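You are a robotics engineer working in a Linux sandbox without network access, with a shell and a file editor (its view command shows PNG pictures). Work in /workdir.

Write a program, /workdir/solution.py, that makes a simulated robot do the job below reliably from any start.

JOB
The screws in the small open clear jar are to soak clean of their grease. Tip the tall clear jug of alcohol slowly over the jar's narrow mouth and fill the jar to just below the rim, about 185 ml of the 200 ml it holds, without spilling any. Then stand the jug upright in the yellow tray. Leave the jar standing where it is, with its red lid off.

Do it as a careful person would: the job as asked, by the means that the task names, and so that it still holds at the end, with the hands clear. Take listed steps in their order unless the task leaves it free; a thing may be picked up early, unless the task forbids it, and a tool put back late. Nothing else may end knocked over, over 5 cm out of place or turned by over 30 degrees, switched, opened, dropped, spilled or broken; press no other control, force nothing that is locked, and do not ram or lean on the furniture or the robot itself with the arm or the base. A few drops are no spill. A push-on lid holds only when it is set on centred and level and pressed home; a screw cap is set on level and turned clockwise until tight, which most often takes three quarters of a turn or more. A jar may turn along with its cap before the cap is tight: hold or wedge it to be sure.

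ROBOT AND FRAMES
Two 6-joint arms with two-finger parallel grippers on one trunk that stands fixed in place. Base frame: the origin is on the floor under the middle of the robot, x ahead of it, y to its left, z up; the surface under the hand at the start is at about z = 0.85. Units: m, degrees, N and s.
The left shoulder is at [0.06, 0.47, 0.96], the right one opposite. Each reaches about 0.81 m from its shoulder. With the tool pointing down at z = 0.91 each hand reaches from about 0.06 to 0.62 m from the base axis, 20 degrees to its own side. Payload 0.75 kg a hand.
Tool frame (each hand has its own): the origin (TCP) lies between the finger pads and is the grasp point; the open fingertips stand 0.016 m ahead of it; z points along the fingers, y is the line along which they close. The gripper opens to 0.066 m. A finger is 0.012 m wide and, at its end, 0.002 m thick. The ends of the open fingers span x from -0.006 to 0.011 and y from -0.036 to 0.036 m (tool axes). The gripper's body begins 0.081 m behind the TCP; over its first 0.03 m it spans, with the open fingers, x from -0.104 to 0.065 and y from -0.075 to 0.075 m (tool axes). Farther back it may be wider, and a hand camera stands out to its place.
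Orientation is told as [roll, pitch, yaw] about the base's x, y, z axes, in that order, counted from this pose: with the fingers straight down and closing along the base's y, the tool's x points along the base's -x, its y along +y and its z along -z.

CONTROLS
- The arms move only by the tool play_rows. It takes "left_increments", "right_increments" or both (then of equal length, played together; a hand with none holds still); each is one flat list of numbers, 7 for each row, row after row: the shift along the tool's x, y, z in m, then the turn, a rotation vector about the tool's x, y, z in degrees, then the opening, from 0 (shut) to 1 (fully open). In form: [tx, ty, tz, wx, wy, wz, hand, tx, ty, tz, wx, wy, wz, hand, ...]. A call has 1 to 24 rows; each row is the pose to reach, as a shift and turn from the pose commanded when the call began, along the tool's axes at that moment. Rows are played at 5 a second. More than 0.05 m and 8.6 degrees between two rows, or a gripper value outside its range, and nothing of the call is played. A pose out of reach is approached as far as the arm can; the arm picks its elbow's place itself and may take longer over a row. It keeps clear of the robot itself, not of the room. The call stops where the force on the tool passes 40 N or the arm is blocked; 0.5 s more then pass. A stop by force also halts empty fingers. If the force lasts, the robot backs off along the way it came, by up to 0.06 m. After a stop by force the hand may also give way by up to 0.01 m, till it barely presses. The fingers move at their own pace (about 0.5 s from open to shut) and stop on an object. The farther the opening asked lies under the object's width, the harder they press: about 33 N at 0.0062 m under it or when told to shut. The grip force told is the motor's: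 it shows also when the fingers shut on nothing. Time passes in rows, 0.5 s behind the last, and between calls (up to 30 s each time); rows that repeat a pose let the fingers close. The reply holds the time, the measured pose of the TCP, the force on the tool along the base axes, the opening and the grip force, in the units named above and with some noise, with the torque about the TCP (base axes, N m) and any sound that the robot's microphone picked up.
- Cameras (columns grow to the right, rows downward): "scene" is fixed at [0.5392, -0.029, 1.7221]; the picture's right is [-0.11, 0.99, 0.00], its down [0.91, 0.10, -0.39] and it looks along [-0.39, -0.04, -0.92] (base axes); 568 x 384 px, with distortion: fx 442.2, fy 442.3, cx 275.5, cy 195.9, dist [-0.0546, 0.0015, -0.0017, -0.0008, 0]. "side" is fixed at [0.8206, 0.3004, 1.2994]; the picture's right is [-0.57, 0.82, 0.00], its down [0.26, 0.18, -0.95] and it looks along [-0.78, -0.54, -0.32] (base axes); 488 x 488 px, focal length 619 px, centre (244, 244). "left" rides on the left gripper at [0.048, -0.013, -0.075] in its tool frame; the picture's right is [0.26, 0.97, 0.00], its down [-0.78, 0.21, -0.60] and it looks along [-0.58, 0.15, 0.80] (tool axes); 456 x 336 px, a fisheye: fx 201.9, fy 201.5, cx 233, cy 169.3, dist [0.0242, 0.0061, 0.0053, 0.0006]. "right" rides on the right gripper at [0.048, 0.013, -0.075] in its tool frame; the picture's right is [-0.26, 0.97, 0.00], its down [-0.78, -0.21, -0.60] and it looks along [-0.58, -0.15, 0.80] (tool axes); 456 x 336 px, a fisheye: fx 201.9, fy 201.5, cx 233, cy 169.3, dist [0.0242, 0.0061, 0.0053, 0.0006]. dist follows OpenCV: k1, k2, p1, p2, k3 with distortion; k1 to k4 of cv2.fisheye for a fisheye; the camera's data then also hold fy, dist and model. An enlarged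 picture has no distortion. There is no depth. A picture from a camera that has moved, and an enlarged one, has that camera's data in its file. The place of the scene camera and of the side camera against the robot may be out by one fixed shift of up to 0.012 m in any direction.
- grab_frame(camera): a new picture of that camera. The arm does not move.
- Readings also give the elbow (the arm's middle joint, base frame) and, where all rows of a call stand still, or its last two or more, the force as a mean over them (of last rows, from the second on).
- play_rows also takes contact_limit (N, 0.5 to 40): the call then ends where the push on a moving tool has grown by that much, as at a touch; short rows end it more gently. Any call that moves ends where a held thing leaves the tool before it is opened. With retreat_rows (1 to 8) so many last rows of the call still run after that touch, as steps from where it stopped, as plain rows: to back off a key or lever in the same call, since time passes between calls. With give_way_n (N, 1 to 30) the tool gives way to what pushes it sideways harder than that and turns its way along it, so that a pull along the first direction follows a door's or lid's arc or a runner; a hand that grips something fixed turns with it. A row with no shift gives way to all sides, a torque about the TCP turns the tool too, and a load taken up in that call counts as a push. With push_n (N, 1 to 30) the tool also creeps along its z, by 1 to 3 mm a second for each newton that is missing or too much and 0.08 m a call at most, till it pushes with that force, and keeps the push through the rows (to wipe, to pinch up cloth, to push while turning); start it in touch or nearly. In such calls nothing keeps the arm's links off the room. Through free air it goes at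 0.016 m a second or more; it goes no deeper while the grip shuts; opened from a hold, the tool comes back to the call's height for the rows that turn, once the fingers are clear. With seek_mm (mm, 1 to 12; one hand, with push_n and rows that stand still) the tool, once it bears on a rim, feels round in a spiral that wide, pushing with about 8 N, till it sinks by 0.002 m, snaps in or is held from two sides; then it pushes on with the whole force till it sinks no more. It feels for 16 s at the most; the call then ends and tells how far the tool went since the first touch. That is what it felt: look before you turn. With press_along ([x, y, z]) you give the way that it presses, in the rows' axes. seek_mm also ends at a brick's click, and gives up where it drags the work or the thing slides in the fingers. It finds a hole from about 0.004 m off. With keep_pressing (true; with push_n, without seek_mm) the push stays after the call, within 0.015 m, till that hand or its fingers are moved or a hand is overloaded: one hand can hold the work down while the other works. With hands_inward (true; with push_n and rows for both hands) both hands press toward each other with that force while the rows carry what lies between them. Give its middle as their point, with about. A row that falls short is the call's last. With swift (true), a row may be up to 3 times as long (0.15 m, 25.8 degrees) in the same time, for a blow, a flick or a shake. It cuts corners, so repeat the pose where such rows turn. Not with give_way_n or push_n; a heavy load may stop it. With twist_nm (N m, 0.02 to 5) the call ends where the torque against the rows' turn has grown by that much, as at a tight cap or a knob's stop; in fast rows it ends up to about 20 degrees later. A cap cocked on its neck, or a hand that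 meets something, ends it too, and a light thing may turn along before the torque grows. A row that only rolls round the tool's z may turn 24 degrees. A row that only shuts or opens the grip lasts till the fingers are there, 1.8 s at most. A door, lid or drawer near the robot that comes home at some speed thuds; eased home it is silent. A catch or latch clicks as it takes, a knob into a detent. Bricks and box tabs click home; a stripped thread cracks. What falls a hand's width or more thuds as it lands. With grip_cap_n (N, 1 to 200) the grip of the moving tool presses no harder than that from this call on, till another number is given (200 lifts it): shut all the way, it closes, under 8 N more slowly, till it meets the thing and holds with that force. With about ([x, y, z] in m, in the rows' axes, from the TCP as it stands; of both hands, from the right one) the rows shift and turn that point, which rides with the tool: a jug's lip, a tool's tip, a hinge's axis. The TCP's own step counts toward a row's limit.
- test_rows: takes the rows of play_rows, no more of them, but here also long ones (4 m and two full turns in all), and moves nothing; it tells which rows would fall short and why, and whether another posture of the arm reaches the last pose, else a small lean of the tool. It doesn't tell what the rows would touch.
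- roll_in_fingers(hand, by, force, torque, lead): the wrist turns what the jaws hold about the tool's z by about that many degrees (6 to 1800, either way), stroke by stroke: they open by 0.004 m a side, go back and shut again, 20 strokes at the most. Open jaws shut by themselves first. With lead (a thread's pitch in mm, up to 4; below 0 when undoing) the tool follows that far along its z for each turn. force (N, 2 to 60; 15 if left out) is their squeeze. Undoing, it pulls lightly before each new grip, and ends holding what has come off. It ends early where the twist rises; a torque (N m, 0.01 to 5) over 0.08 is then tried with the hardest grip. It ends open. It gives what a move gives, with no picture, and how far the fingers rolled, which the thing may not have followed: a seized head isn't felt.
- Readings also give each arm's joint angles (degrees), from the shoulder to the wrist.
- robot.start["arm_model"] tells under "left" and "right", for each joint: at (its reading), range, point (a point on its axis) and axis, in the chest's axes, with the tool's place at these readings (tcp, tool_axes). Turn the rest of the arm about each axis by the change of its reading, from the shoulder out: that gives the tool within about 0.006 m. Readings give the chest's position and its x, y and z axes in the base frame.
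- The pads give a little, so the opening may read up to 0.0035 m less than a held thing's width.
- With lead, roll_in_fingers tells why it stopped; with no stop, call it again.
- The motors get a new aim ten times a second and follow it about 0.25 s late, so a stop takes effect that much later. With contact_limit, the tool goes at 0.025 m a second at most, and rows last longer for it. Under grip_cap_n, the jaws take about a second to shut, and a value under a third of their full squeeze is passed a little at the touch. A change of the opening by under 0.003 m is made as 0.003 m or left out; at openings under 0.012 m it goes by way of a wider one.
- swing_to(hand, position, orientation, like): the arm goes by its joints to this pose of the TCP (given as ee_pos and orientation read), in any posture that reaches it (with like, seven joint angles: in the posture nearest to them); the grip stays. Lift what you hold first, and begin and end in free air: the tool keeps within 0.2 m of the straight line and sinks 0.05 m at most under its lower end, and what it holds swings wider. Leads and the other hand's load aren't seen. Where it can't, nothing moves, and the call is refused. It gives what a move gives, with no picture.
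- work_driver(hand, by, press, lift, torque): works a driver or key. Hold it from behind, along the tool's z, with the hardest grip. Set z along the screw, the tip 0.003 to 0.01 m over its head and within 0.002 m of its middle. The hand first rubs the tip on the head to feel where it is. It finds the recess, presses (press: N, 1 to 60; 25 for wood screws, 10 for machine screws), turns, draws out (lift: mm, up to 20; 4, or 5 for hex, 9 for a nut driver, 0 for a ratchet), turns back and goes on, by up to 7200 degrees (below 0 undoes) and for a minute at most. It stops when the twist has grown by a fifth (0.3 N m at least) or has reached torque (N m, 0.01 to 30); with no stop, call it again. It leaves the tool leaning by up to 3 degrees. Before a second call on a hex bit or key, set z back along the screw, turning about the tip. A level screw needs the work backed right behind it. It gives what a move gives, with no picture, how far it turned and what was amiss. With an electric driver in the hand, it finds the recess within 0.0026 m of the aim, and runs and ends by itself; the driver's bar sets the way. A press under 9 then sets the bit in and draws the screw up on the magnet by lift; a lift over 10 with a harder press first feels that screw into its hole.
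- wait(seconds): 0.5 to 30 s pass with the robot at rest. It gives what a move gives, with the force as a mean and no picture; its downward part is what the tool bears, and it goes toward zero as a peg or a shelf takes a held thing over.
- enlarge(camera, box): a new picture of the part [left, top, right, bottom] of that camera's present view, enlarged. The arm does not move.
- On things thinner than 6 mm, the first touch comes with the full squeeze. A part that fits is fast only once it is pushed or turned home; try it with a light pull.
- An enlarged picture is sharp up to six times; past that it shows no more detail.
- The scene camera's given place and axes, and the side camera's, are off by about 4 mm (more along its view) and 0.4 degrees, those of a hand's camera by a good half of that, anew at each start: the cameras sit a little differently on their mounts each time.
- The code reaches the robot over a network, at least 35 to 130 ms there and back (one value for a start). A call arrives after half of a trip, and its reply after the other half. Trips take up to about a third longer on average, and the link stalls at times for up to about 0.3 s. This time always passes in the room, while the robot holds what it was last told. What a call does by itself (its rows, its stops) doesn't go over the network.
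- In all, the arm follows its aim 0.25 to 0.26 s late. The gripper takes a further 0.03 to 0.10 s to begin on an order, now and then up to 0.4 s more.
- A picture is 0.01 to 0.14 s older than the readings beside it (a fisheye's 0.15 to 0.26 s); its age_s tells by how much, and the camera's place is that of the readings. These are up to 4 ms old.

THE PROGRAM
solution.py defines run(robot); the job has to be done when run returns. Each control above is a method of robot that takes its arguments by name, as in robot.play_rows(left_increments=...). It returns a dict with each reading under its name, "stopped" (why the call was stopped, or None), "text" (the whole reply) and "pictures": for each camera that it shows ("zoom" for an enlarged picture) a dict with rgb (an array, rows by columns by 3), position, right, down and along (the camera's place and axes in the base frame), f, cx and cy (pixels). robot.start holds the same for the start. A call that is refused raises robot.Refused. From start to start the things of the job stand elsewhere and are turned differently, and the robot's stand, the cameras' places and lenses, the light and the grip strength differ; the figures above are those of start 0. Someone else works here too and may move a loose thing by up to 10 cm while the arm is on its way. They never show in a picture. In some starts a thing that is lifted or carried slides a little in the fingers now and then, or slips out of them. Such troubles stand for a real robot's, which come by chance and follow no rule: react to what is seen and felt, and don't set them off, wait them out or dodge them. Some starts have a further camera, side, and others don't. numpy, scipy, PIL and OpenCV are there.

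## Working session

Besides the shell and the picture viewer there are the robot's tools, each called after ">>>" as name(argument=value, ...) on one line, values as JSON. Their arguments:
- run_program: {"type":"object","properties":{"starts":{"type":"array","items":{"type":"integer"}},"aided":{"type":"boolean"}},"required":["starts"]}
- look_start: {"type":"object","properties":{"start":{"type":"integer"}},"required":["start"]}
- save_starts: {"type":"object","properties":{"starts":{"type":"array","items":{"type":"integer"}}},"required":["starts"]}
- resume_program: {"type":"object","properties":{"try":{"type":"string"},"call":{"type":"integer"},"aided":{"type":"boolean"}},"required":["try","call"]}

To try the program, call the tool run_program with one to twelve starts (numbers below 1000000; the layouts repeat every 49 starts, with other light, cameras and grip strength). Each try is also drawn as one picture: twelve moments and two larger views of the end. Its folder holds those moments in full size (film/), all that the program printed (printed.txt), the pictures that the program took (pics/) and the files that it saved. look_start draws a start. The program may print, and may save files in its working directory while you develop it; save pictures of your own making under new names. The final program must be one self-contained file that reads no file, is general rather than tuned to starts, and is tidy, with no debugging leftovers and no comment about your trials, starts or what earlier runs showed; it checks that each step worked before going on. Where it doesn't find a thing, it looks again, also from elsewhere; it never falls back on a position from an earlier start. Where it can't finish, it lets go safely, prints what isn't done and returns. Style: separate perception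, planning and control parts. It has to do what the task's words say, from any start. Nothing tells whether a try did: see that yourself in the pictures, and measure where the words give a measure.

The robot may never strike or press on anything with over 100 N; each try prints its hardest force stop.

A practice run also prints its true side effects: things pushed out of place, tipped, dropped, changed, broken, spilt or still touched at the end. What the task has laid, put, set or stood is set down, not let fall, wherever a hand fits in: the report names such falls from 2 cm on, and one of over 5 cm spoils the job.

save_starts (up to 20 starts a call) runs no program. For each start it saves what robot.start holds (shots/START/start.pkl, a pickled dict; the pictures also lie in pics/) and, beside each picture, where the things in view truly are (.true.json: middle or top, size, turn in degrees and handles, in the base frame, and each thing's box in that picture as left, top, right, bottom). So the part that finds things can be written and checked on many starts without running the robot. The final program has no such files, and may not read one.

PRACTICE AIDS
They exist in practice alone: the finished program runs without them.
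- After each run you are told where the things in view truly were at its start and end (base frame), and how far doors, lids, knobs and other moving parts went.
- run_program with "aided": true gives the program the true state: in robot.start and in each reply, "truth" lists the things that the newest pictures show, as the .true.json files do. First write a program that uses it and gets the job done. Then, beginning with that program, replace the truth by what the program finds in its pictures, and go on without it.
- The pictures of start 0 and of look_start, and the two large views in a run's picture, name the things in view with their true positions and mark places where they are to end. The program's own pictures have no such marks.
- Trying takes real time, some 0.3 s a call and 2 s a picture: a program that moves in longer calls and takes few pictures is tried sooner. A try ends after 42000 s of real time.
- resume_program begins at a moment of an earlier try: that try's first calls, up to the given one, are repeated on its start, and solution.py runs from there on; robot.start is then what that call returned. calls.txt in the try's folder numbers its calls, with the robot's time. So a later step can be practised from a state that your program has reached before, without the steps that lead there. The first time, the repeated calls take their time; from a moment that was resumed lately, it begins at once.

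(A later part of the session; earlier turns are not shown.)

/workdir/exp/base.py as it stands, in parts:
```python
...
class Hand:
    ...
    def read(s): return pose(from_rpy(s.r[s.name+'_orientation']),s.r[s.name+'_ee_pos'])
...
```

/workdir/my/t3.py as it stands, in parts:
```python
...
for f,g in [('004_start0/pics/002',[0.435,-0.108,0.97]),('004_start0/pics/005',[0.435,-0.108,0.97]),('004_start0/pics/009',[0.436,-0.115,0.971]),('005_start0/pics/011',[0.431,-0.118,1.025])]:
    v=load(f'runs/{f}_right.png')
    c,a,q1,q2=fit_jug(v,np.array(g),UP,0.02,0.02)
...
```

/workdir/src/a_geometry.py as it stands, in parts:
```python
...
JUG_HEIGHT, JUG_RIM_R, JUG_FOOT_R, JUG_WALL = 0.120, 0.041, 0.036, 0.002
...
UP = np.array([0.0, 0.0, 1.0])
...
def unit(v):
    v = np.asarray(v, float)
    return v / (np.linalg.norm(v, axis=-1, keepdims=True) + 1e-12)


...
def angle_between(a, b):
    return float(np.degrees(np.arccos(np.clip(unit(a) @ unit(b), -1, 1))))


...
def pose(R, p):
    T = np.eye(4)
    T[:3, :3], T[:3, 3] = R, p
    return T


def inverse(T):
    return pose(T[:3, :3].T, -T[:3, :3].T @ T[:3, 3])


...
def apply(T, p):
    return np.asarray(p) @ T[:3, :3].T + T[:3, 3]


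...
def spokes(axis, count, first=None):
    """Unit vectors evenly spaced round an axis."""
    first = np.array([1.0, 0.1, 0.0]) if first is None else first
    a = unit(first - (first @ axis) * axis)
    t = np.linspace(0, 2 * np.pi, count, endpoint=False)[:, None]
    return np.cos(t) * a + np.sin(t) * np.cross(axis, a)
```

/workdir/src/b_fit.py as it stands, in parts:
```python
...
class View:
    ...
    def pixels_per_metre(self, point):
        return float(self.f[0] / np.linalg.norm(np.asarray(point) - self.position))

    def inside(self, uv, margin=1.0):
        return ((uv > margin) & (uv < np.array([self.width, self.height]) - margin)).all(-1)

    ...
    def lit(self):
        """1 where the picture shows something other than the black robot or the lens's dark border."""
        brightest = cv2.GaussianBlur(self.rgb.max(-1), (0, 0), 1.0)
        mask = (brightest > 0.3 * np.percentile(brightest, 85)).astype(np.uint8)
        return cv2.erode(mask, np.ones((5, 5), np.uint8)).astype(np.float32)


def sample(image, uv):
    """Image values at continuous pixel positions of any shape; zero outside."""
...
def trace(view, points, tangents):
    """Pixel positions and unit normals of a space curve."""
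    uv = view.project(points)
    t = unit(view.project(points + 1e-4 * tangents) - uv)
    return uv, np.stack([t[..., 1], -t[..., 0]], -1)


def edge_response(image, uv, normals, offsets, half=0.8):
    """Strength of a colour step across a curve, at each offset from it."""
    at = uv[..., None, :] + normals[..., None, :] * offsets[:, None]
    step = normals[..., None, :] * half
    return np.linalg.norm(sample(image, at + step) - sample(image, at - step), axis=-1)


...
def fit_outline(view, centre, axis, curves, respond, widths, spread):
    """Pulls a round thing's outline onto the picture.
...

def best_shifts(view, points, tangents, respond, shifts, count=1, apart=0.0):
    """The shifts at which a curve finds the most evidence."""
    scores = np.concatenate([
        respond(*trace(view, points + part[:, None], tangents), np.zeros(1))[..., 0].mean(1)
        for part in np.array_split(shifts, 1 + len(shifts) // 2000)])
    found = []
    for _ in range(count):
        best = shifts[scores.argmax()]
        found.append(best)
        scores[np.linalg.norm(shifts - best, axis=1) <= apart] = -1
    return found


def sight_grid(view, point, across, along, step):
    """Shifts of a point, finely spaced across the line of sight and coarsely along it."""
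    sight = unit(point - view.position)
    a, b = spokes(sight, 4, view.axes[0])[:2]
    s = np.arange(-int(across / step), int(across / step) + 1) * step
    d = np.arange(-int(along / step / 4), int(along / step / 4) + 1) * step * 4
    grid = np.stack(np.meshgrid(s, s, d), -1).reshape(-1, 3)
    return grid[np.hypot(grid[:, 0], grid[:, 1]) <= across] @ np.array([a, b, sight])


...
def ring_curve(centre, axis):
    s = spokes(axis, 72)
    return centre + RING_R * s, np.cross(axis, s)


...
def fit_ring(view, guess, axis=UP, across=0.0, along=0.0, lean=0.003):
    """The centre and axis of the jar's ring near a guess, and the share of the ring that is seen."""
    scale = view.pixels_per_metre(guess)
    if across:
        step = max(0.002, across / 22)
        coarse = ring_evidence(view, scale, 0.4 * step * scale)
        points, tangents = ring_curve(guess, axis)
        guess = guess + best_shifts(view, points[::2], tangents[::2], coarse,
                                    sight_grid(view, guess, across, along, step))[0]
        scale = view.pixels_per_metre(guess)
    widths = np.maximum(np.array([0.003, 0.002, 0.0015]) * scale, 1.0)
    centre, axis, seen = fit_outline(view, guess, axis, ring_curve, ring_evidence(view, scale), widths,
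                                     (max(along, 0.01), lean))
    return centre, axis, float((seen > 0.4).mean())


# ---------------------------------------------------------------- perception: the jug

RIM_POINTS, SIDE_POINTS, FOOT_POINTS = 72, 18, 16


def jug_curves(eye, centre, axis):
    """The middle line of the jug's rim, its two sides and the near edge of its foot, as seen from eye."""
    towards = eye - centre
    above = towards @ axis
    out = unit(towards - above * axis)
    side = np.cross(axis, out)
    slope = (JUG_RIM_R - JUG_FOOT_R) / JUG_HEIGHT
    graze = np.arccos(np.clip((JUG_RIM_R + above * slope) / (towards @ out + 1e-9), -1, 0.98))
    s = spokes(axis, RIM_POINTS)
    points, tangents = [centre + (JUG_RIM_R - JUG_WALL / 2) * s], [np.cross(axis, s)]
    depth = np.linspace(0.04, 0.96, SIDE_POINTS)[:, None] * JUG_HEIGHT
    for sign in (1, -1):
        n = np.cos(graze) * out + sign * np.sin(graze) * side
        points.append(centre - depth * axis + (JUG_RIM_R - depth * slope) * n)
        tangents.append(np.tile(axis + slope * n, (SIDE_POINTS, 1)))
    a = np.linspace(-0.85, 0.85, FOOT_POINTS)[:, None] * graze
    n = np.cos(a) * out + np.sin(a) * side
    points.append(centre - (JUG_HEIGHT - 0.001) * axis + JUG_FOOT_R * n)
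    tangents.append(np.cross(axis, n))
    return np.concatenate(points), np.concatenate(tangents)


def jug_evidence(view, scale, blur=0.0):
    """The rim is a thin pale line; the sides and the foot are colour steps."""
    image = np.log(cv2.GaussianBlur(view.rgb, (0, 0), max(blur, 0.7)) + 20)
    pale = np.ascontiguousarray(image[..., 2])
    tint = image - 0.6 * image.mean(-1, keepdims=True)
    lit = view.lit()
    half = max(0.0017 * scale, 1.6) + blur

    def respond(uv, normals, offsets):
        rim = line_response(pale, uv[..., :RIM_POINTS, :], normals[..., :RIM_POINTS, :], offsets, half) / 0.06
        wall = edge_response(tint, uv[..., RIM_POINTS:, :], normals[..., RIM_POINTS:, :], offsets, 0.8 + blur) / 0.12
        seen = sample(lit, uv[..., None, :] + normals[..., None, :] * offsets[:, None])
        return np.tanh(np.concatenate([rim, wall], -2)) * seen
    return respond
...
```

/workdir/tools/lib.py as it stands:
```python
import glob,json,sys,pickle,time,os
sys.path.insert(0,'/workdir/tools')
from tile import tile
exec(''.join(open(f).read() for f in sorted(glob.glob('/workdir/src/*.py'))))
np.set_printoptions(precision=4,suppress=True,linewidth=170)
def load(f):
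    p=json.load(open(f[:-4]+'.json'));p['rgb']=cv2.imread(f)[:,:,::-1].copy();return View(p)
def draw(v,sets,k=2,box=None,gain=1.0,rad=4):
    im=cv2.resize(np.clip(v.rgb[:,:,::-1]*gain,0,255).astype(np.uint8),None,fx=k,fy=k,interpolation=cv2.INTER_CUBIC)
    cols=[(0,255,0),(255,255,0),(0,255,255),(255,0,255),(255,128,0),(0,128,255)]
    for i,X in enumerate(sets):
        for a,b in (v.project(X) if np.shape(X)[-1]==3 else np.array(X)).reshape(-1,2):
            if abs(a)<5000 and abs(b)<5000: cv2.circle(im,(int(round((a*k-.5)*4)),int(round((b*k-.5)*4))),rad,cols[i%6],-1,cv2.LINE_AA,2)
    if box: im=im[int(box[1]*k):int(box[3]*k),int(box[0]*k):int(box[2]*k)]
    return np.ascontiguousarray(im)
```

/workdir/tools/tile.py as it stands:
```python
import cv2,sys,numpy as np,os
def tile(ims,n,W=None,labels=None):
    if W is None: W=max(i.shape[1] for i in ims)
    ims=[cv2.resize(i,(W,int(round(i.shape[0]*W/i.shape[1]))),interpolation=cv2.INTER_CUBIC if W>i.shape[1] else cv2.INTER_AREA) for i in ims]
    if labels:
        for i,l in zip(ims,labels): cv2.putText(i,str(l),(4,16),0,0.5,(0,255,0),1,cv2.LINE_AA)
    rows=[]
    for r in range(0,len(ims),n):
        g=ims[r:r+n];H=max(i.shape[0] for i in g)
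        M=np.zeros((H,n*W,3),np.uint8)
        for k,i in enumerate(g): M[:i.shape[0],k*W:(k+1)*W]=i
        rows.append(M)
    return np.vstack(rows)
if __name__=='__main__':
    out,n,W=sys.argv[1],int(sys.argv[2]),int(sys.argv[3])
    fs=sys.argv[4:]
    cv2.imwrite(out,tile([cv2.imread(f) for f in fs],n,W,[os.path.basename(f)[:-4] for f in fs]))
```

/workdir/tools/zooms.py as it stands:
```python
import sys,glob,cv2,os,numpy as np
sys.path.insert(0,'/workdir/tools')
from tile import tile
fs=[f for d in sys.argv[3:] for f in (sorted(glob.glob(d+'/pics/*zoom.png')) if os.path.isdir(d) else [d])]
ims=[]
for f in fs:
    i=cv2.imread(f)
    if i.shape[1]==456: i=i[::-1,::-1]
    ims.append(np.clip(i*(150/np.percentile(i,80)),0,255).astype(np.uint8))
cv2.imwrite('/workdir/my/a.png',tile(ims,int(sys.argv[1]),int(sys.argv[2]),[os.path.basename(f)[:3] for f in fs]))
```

View /workdir/my/a.png

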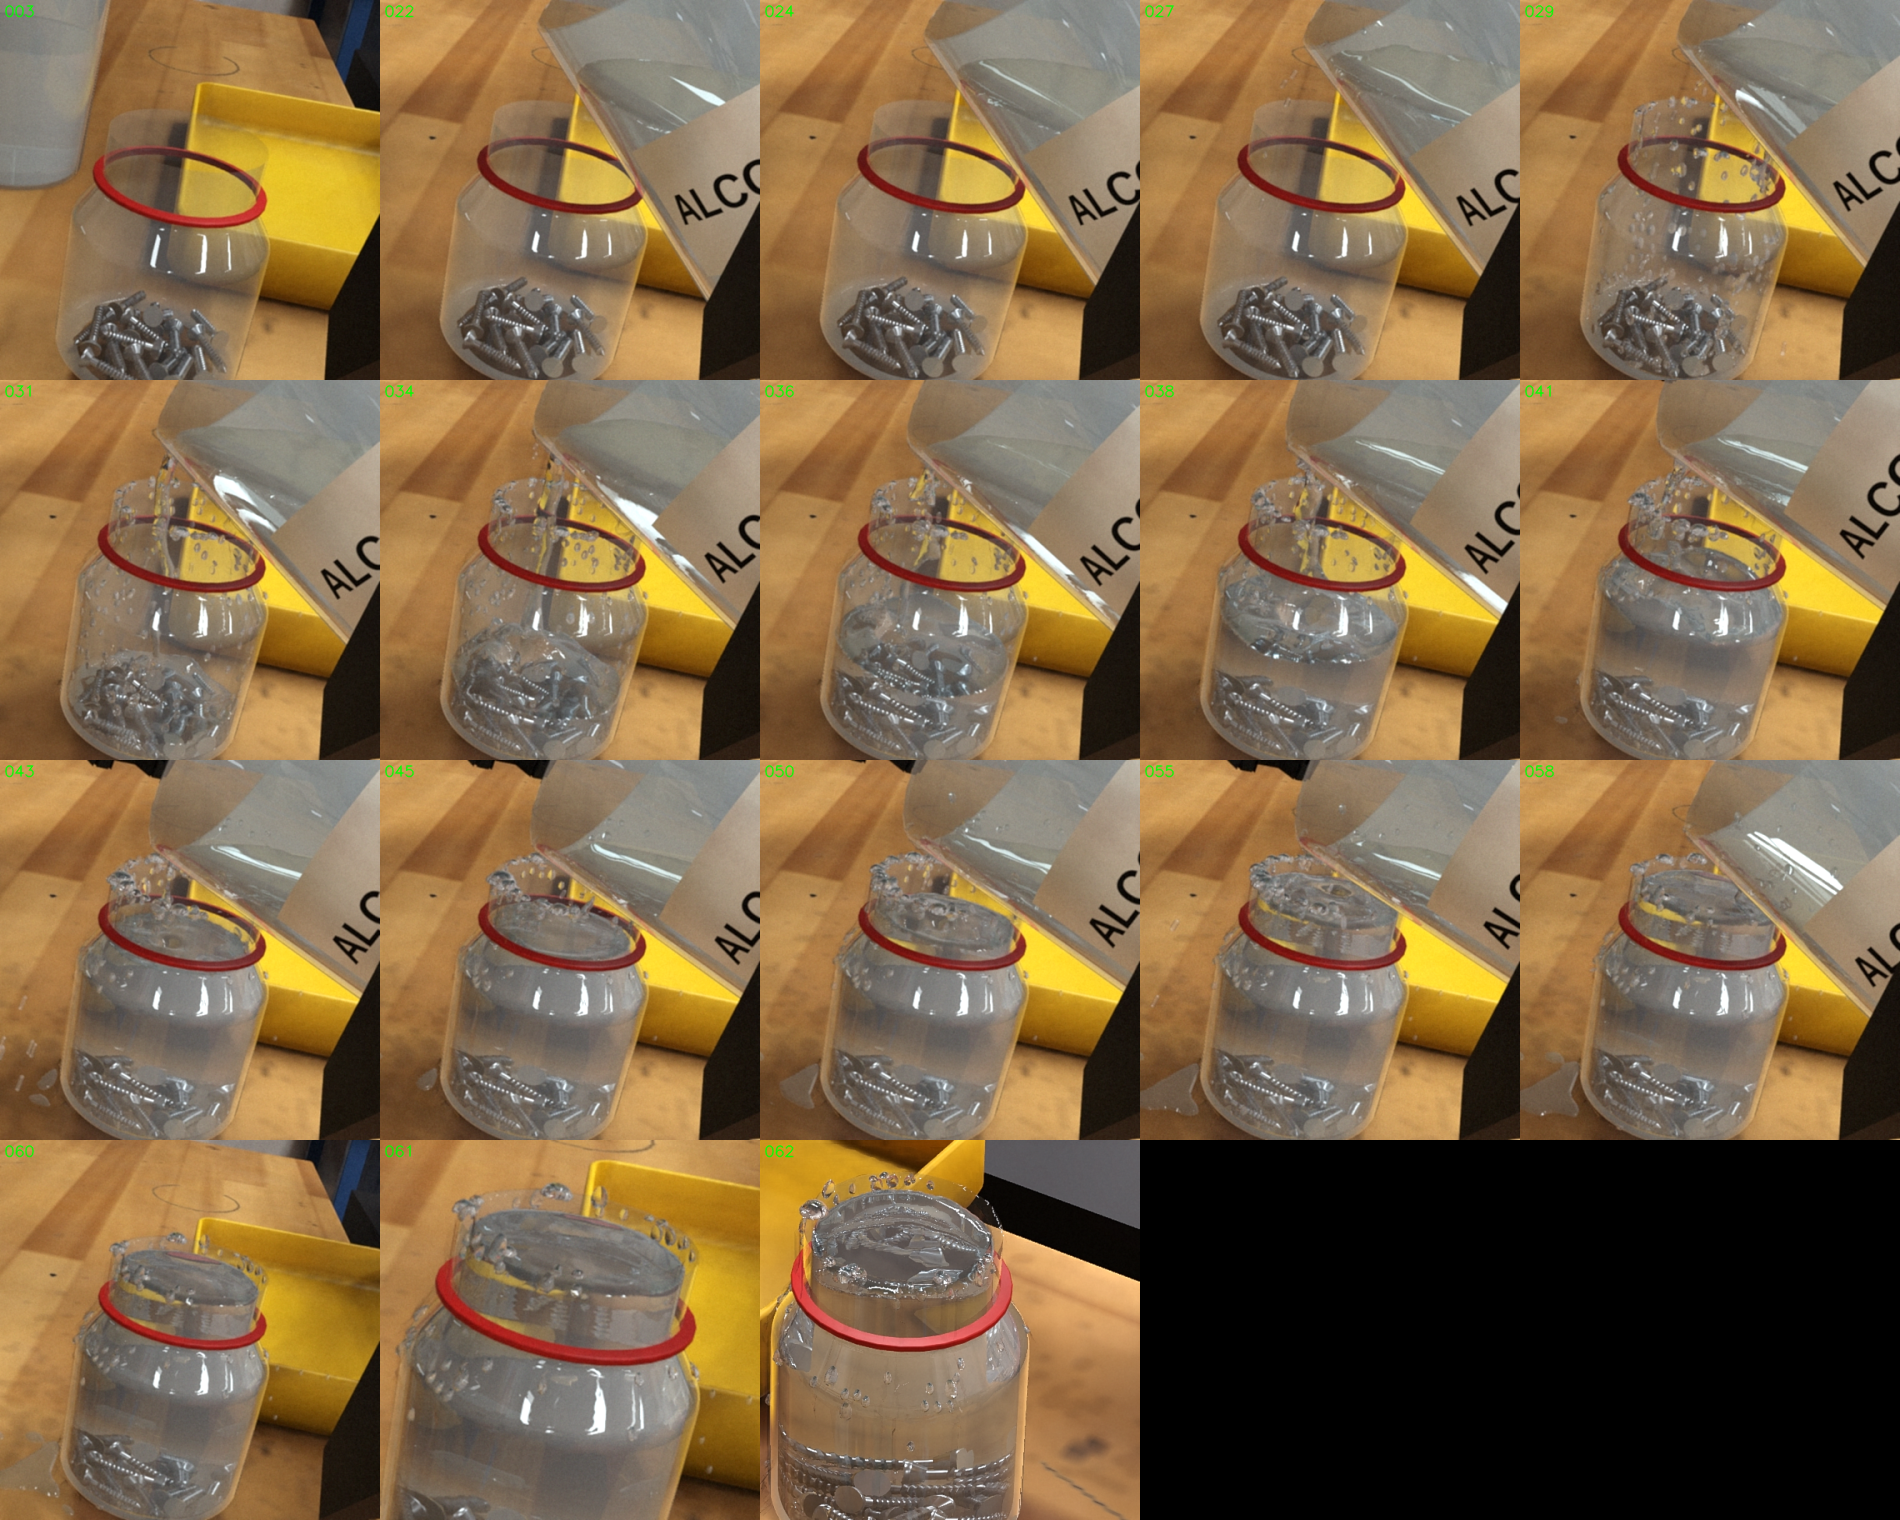

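```bash
cd /workdir; python3 tools/zooms.py 5 340 runs/006_start49; python3 - <<'E'
import sys,glob,cv2,os,numpy as np
sys.path.insert(0,'/workdir/tools')
from tile import tile
a=cv2.imread('/workdir/my/a.png')
fs=sorted(glob.glob('/workdir/runs/006_start49/pics/*right.png'))[2:]
fs=fs[:5]+fs[-1:]
b=tile([cv2.imread(f)[0:280,0:280] for f in fs],6,283,[os.path.basename(f) for f in fs]);b=cv2.resize(b,(a.shape[1],b.shape[0]))
cv2.imwrite('/workdir/my/a.png',np.vstack([a,b]))
E
```

```text
(no output)
```

View /workdir/my/a.png

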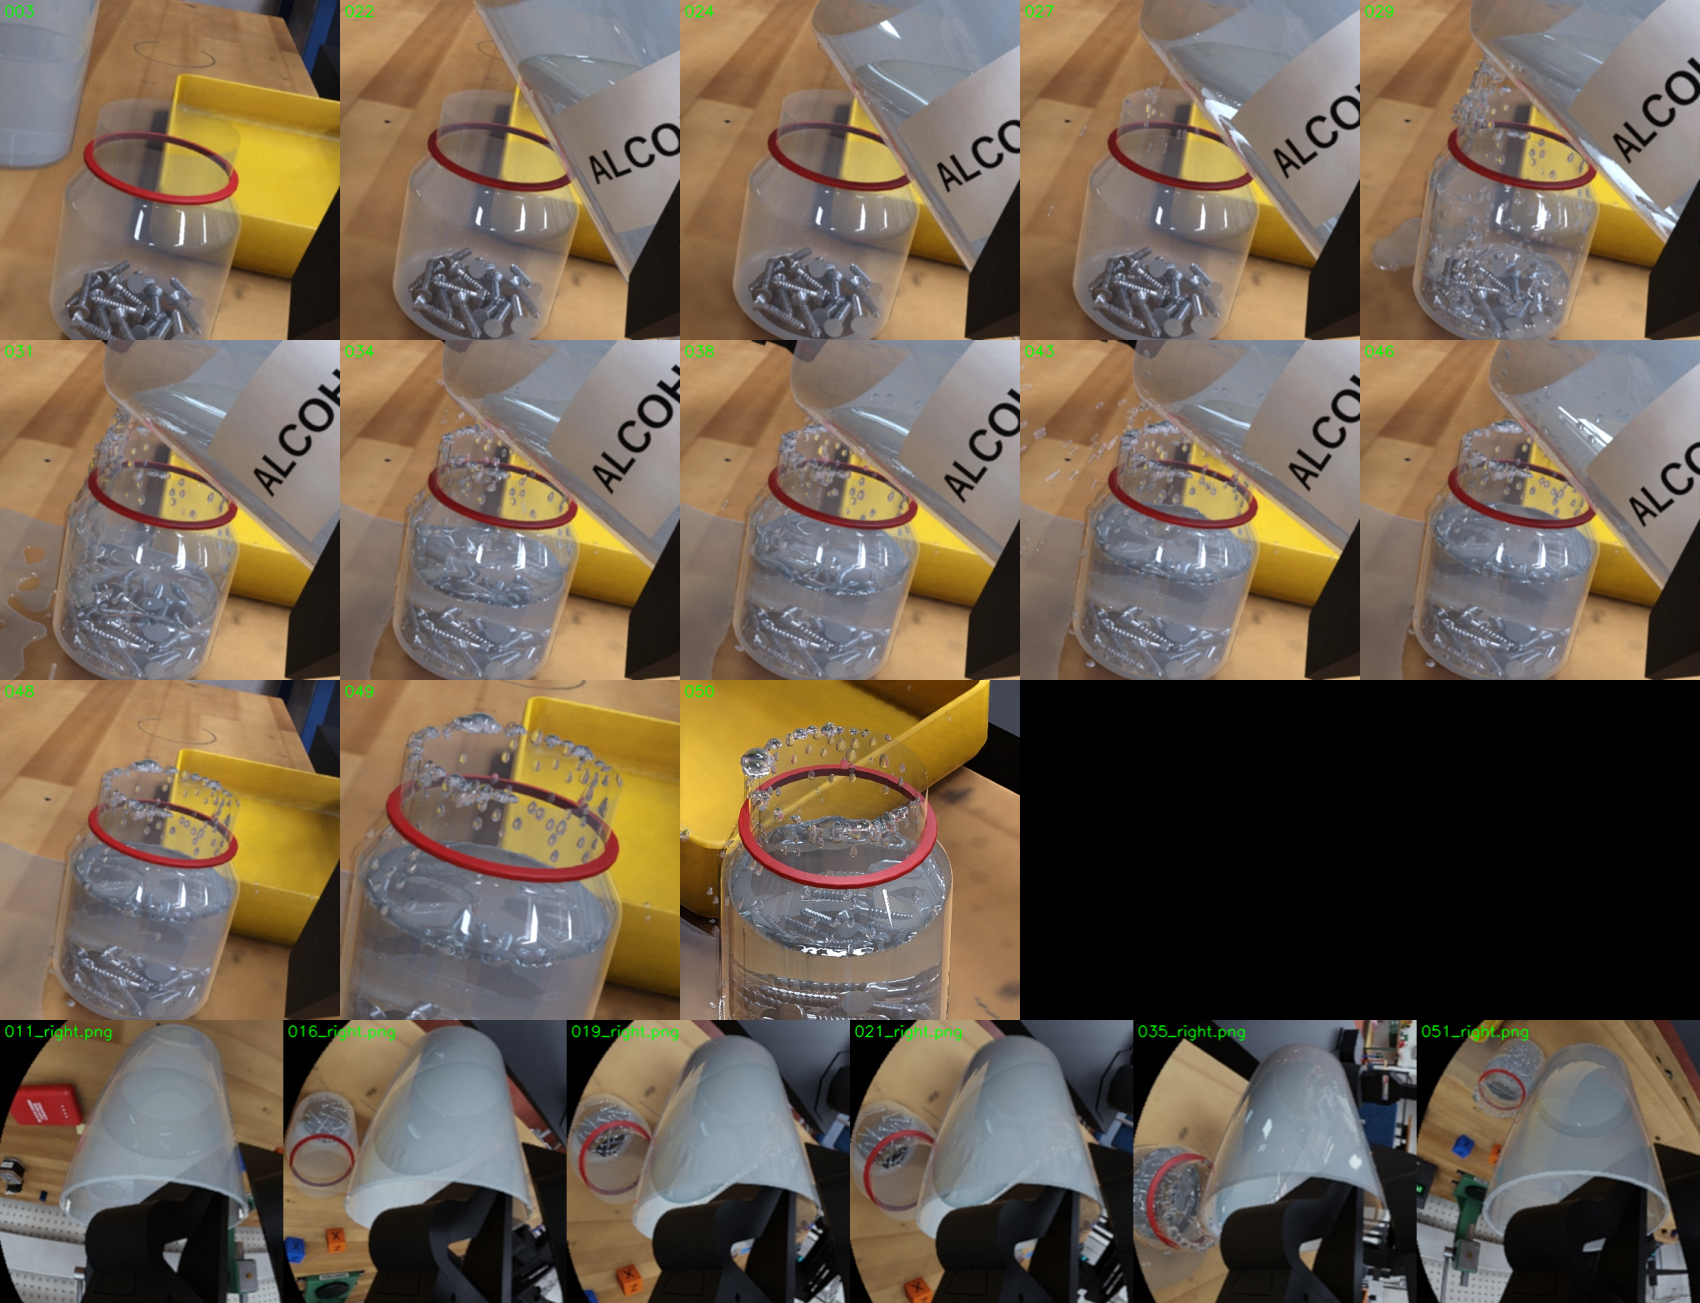

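```bash
cd /workdir; python3 - <<'E'
import sys;sys.path.insert(0,'/workdir/tools')
from lib import *
ims=[]
print(sorted(os.path.basename(f) for f in glob.glob('runs/006_start0/pics/*right.png')))
for f in ['006_start0/pics/021','006_start49/pics/021','006_start0/pics/051']:
    v=load(f'runs/{f}_right.png');ims.append(draw(v,[],2.4,(10,0,270,260)))
out=[]
for f in ['006_start0/pics/021','006_start49/pics/021','006_start0/pics/051']:
    v=load(f'runs/{f}_right.png');im=np.log(cv2.GaussianBlur(v.rgb,(0,0),0.7)+20);t=im-0.6*im.mean(-1,keepdims=True)
    g=np.sqrt((cv2.Sobel(t,-1,1,0)**2+cv2.Sobel(t,-1,0,1)**2).sum(-1))/8*1.6
    v.rgb=np.repeat(np.tanh(g/0.06)[...,None]*255,3,-1);ims.append(draw(v,[],2.4,(10,0,270,260)))
cv2.imwrite('my/a.png',tile(ims,3))
E
```

```text
['000_right.png', '006_right.png', '011_right.png', '016_right.png', '019_right.png', '021_right.png', '046_right.png', '051_right.png', '056_right.png', '064_right.png']
```

View /workdir/my/a.png

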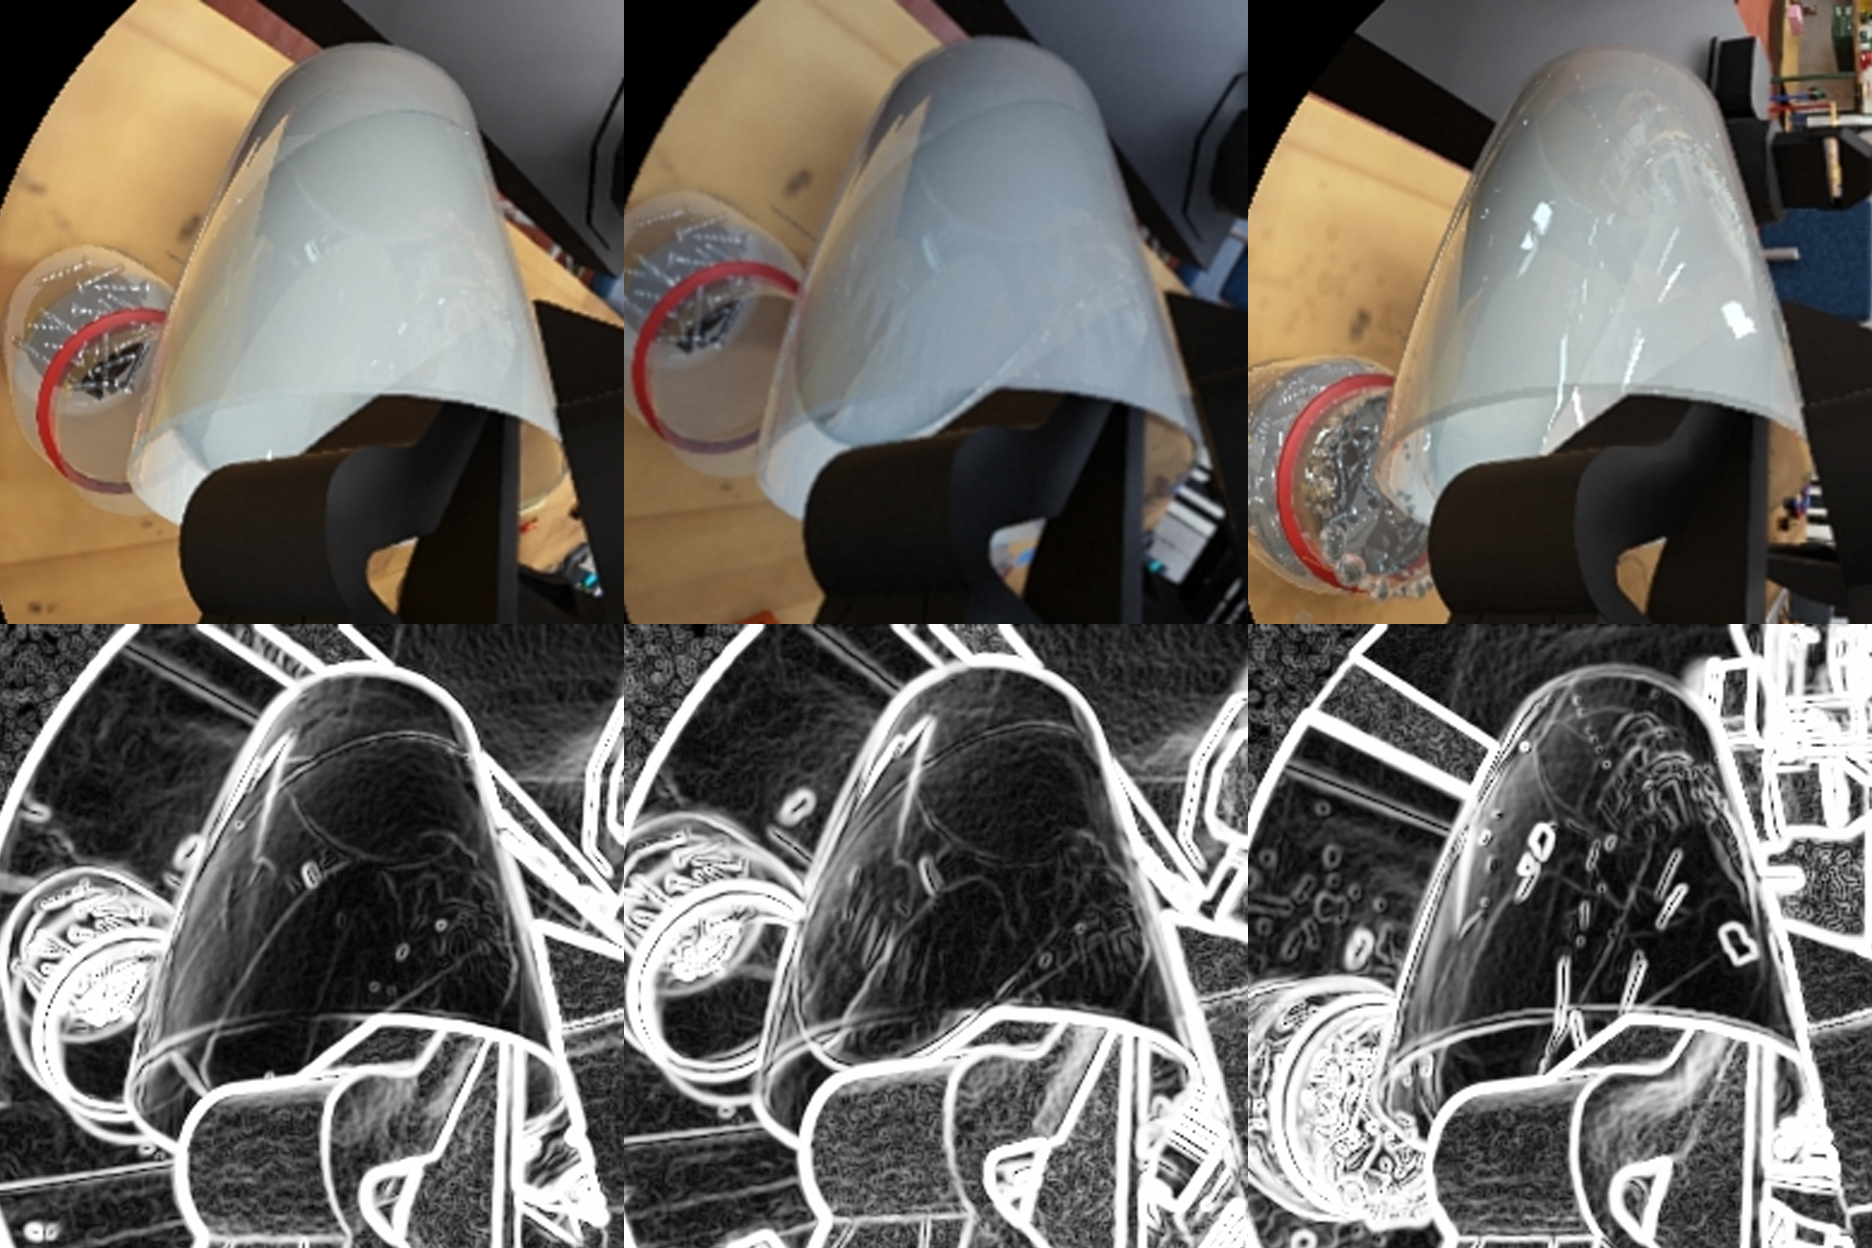

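```bash
cd /workdir; python3 - <<'E'
s=open('src/b_fit.py').read()
i=s.index('# ---------------------------------------------------------------- perception: the jug')
s=s[:i]+'''# ---------------------------------------------------------------- perception: the jug

RIM_POINTS, SIDE_POINTS, FOOT_POINTS = 48, 18, 16


def jug_curves(eye, centre, axis):
    """Both edges of the jug's rim, its two sides and the near edge of its foot, as seen from eye.

    Each curve runs so that its normal in the picture points away from the jug's wall.
    """
    towards = eye - centre
    above = towards @ axis
    out = unit(towards - above * axis)
    side = np.cross(axis, out)
    slope = (JUG_RIM_R - JUG_FOOT_R) / JUG_HEIGHT
    graze = np.arccos(np.clip((JUG_RIM_R + above * slope) / (towards @ out + 1e-9), -1, 0.98))
    s = spokes(axis, RIM_POINTS, out)
    round_rim = np.cross(s, axis) * np.sign(above)
    points = [centre + JUG_RIM_R * s, centre + (JUG_RIM_R - JUG_WALL) * s]
    tangents = [round_rim, -round_rim]
    depth = np.linspace(0.04, 0.96, SIDE_POINTS)[:, None] * JUG_HEIGHT
    for sign in (1, -1):
        n = np.cos(graze) * out + sign * np.sin(graze) * side
        points.append(centre - depth * axis + (JUG_RIM_R - depth * slope) * n)
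        tangents.append(np.tile(-sign * (axis + slope * n), (SIDE_POINTS, 1)))
    a = np.linspace(-0.85, 0.85, FOOT_POINTS)[:, None] * graze
    n = np.cos(a) * out + np.sin(a) * side
    points.append(centre - (JUG_HEIGHT - 0.001) * axis + JUG_FOOT_R * n)
    tangents.append(np.cross(n, axis))
    return np.concatenate(points), np.concatenate(tangents)


def jug_evidence(view, blur=0.7):
    """Colour steps along a curve, where the side towards the jug's wall is not the black robot."""
    image = np.log(cv2.GaussianBlur(view.rgb, (0, 0), blur) + 20)
    tint = image - 0.6 * image.mean(-1, keepdims=True)
    lit = view.lit()

    def respond(uv, normals, offsets):
        across = edge_response(tint, uv, normals, offsets, blur)
        at = uv[..., None, :] + normals[..., None, :] * offsets[:, None]
        lengthwise = edge_response(tint, at, normals[..., None, ::-1] * [1, -1], np.zeros(1), blur)[..., 0]
        step = np.maximum(across - lengthwise, 0)
        return step / (step + 0.04) * sample(lit, at - 1.5 * normals[..., None, :]) * view.inside(at, 2)
    return respond


def refine_jug(view, starts, spread):
    """The best of the fits from several (centre, axis): these two, and the share of the outline that is seen."""
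    respond = jug_evidence(view)
    widths = np.maximum(np.array([0.002, 0.001, 0.0005]) * view.pixels_per_metre(starts[0][0]), 0.8)
    fits = [fit_outline(view, centre, axis, lambda c, a: jug_curves(view.position, c, a), respond, widths, spread)
            for centre, axis in starts]
    centre, axis, seen = max(fits, key=lambda fit: fit[2].mean())
    return centre, axis, float(seen.mean())


def fit_jug(view, guess, axis=UP, across=0.01, along=0.01, lean=0.1):
    """The standing jug near a guess at the centre of its rim."""
    step = max(0.0015, across / 16)
    coarse = jug_evidence(view, max(0.7, 0.5 * step * view.pixels_per_metre(guess)))
    points, tangents = jug_curves(view.position, guess, axis)
    shifts = sight_grid(view, guess, across, along, step)
    scores = placed_scores(view, points[::2] + shifts[:, None], tangents[::2], coarse)
    return refine_jug(view, [(guess + shifts[i], axis) for i in distinct_best(scores, shifts, 4, 0.005)],
                      (max(along, 0.01), lean))


def track_jug(view, centre, axis, grip, reach=9.0):
    """The held jug, which may have turned about the grip by up to reach degrees or slid along its axis."""
    angles = np.arange(-reach, reach + 0.1, 2.25)
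    moves = np.stack(np.meshgrid(angles, angles, angles[::2], [0, -3, -6]), -1).reshape(-1, 4)
    a, b = spokes(axis, 4)[:2]
    turns = Rotation.from_rotvec(moves[:, :3] @ np.array([a, b, axis]), degrees=True).as_matrix()
    slides = moves[:, 3:] * 0.001 * axis
    points, tangents = jug_curves(view.position, centre, axis)
    placed = grip + slides[:, None] + (points[::2] - grip) @ turns.transpose(0, 2, 1)
    scores = placed_scores(view, placed, tangents[::2], jug_evidence(view, 1.6))
    starts = [(grip + slides[i] + turns[i] @ (centre - grip), turns[i] @ axis)
              for i in distinct_best(scores, moves, 2, 4.6)]
    return refine_jug(view, [(centre, axis)] + starts, (0.006, 0.08))

'''
i=s.index('def best_shifts');j=s.index('def sight_grid')
s=s[:i]+'''def placed_scores(view, placed, tangents, respond):
    """The mean evidence for each of many placings of one curve."""
    return np.concatenate([respond(*trace(view, part, tangents), np.zeros(1))[..., 0].mean(1)
                           for part in np.array_split(placed, 1 + len(placed) // 2000)])


def distinct_best(scores, places, count, apart):
    """Indices of the highest scores whose places lie apart."""
    scores, found = scores.copy(), []
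    for _ in range(count):
        found.append(int(scores.argmax()))
        scores[np.linalg.norm(places - places[found[-1]], axis=1) <= apart] = -np.inf
    return found


'''+s[j:]
s=s.replace('''        guess = guess + best_shifts(view, points[::2], tangents[::2], coarse,
                                    sight_grid(view, guess, across, along, step))[0]
''','''        shifts = sight_grid(view, guess, across, along, step)
        guess = guess + shifts[placed_scores(view, points[::2] + shifts[:, None], tangents[::2], coarse).argmax()]
''')
s=s.replace('''        return cv2.erode(mask, np.ones((5, 5), np.uint8)).astype(np.float32)''','''        return mask.astype(np.float32)''')
open('src/b_fit.py','w').write(s)
E
cat > my/t1.py <<'E'
import sys;sys.path.insert(0,'/workdir/tools')
from lib import *
def tool_of(v,name):
    sg=1 if name=='left' else -1
    C=np.array([[0.26*sg,0.97,0],[-0.78,0.21*sg,-0.6],[-0.58,0.15*sg,0.8]]);U,_,V=np.linalg.svd(C);C=U@V
    R=v.axes.T@C;return pose(R,v.position-R@[0.048,-0.013*sg,-0.075])
ims=[]
for f,g in [('004_start0/pics/002',[0.435,-0.108,0.97]),('004_start0/pics/005',[0.435,-0.108,0.97]),('006_start49/pics/006',[0.435,-0.108,0.97])]:
    v=load(f'runs/{f}_right.png');t=time.time()
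    c,a,q=fit_jug(v,np.array(g),UP,0.02,0.02);print(f,c-g,a,q,time.time()-t)
    P,Tn=jug_curves(v.position,c,a);uv,n=trace(v,P,Tn)
ims.append(draw(v,[P,uv+4*n],2,(0,0,300,270)))
for run,g in [('005_start0',[0.431,-0.118,1.025]),('006_start0',[0.435,-0.11,1.025]),('006_start49',[0.432,-0.112,1.021])]:
    fs=[f for f in sorted(glob.glob(f'runs/{run}/pics/*right.png')) if int(f[-13:-10])>=11]
    v=load(fs[0]);c,a,q=fit_jug(v,np.array(g),UP,0.02,0.02);T=tool_of(v,'right');ct,at=apply(inverse(T),c),T[:3,:3].T@a
    for k,f in enumerate(fs):
        v=load(f);T=tool_of(v,'right');t=time.process_time()
        c,a,q=track_jug(v,apply(T,ct),T[:3,:3]@at,T[:3,3]);t=time.process_time()-t
        ct,at=apply(inverse(T),c),T[:3,:3].T@a
        r,n,qr=fit_ring(v,np.array([0.347,0.03,0.917]),UP,0.025,0.025);up=unit([-0.05,0.02,1])
        r,n,qr=fit_ring(v,r,up)
        lip=c+0.041*unit(-up+(a@up)*a);p=unit(a-(a@up)*up);d=lip-r
        if run!='005_start0' or k%3==0: print(f[-13:-10],np.round(ct*1000,1),np.round(np.degrees(at),1),'q %.2f t %.2f tilt %.1f'%(q,t,angle_between(a,up)),np.round(np.array([d@p,d@np.cross(up,p),d@up-0.0155])*1000,1))
        if (run,k) in[('005_start0',9),('005_start0',19),('006_start0',6),('006_start49',3),('006_start49',6)]: ims.append(draw(v,[jug_curves(v.position,c,a)[0],ring_curve(r,n)[0],lip],2,(0,0,300,270)))
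cv2.imwrite('my/a.png',tile(ims,3))
E
python3 my/t1.py
```

```text
004_start0/pics/002 [0.0021 0.0069 0.0068] [-0.0541  0.0134  0.9984] 0.7270805835723877 0.22150373458862305
004_start0/pics/005 [-0.0011  0.0088  0.0035] [-0.0536  0.0126  0.9985] 0.6218355298042297 0.20273637771606445
006_start49/pics/006 [-0.0001  0.0073  0.0042] [-0.057   0.0088  0.9983] 0.6720618009567261 0.2036421298980713
011 [ -4.  -37.6 -16.9] [-24.6  -1.  -51.7] q 0.55 t 0.13 tilt 0.4 [208.4 -40.3  93.1]
023 [ -4.3 -37.4 -17.2] [-24.3  -1.1 -51.9] q 0.53 t 0.12 tilt 42.7 [-7.1 -6.  32.9]
035 [ -4.4 -37.3 -17.3] [-24.3  -0.9 -51.9] q 0.53 t 0.12 tilt 46.2 [-7.  -7.3 41. ]
049 [ -4.6 -37.1 -17.4] [-24.3  -0.5 -51.9] q 0.53 t 0.12 tilt 52.0 [-7.6 -5.4 33.8]
063 [ -4.7 -37.  -17.5] [-24.2  -0.3 -51.9] q 0.51 t 0.12 tilt 58.0 [-7.9 -5.  33.2]
077 [ -4.7 -37.  -17.4] [-24.2  -0.1 -51.9] q 0.52 t 0.12 tilt 63.9 [-6.3 -4.6 36.4]
091 [ -4.7 -37.2 -17.3] [-24.   -0.3 -52. ] q 0.51 t 0.12 tilt 70.2 [-7.4 -3.5 36.9]
011 [ -5.9 -35.9 -17.4] [-26.7   3.9 -50.5] q 0.54 t 0.13 tilt 6.7 [-113.3   53.8   85.6]
016 [ -6.1 -36.1 -17.3] [-26.7   3.9 -50.5] q 0.54 t 0.13 tilt 29.7 [-42.7 -14.2  71.3]
019 [ -6.2 -35.9 -17.9] [-26.3   3.7 -50.8] q 0.54 t 0.12 tilt 43.7 [ 6.7  1.1 53.9]
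021 [ -6.2 -36.  -17.7] [-26.3   3.8 -50.7] q 0.53 t 0.12 tilt 46.9 [ 7.2  1.7 33.9]
046 [ -6.1 -36.2 -17.4] [-26.3   3.8 -50.7] q 0.51 t 0.12 tilt 71.8 [ 4.3  0.2 12.6]
051 [ -6.1 -36.1 -17.4] [-26.5   3.8 -50.7] q 0.49 t 0.13 tilt 72.4 [ 6.2  1.5 14.8]
056 [ -6.1 -36.1 -17.3] [-26.4   3.7 -50.7] q 0.50 t 0.12 tilt 74.2 [ 3.7 -2.  13.3]
064 [ -6.1 -36.4 -16.9] [-26.4   3.8 -50.7] q 0.53 t 0.13 tilt 0.3 [-48.6 -67.2 138.9]
011 [ -1.9 -36.5 -15.6] [-28.2  -1.6 -49.9] q 0.50 t 0.13 tilt 1.0 [-120.5   34.    87.8]
016 [ -2.5 -36.5 -15.9] [-28.1  -0.8 -49.9] q 0.52 t 0.12 tilt 28.4 [-38.2 -14.5  74.4]
019 [ -5.5 -34.1 -17.5] [-27.1   4.3 -50.3] q 0.50 t 0.14 tilt 42.3 [ 8.7  1.5 58. ]
021 [ -5.7 -33.9 -17.7] [-27.    4.4 -50.3] q 0.49 t 0.12 tilt 44.9 [ 9.8  1.3 40.7]
035 [ -5.4 -34.3 -16.8] [-24.3   4.6 -51.7] q 0.49 t 0.13 tilt 69.5 [13.5  2.6 18.6]
039 [ -5.4 -34.2 -16.9] [-24.2   4.6 -51.7] q 0.50 t 0.12 tilt 70.9 [10.   1.7 15.2]
044 [ -5.4 -34.3 -16.8] [-24.2   4.5 -51.8] q 0.51 t 0.12 tilt 72.2 [ 9.9  0.8 16.4]
051 [ -5.2 -34.5 -16.4] [-24.    4.2 -51.9] q 0.53 t 0.12 tilt 7.7 [126.5 -76.4 135.2]
```

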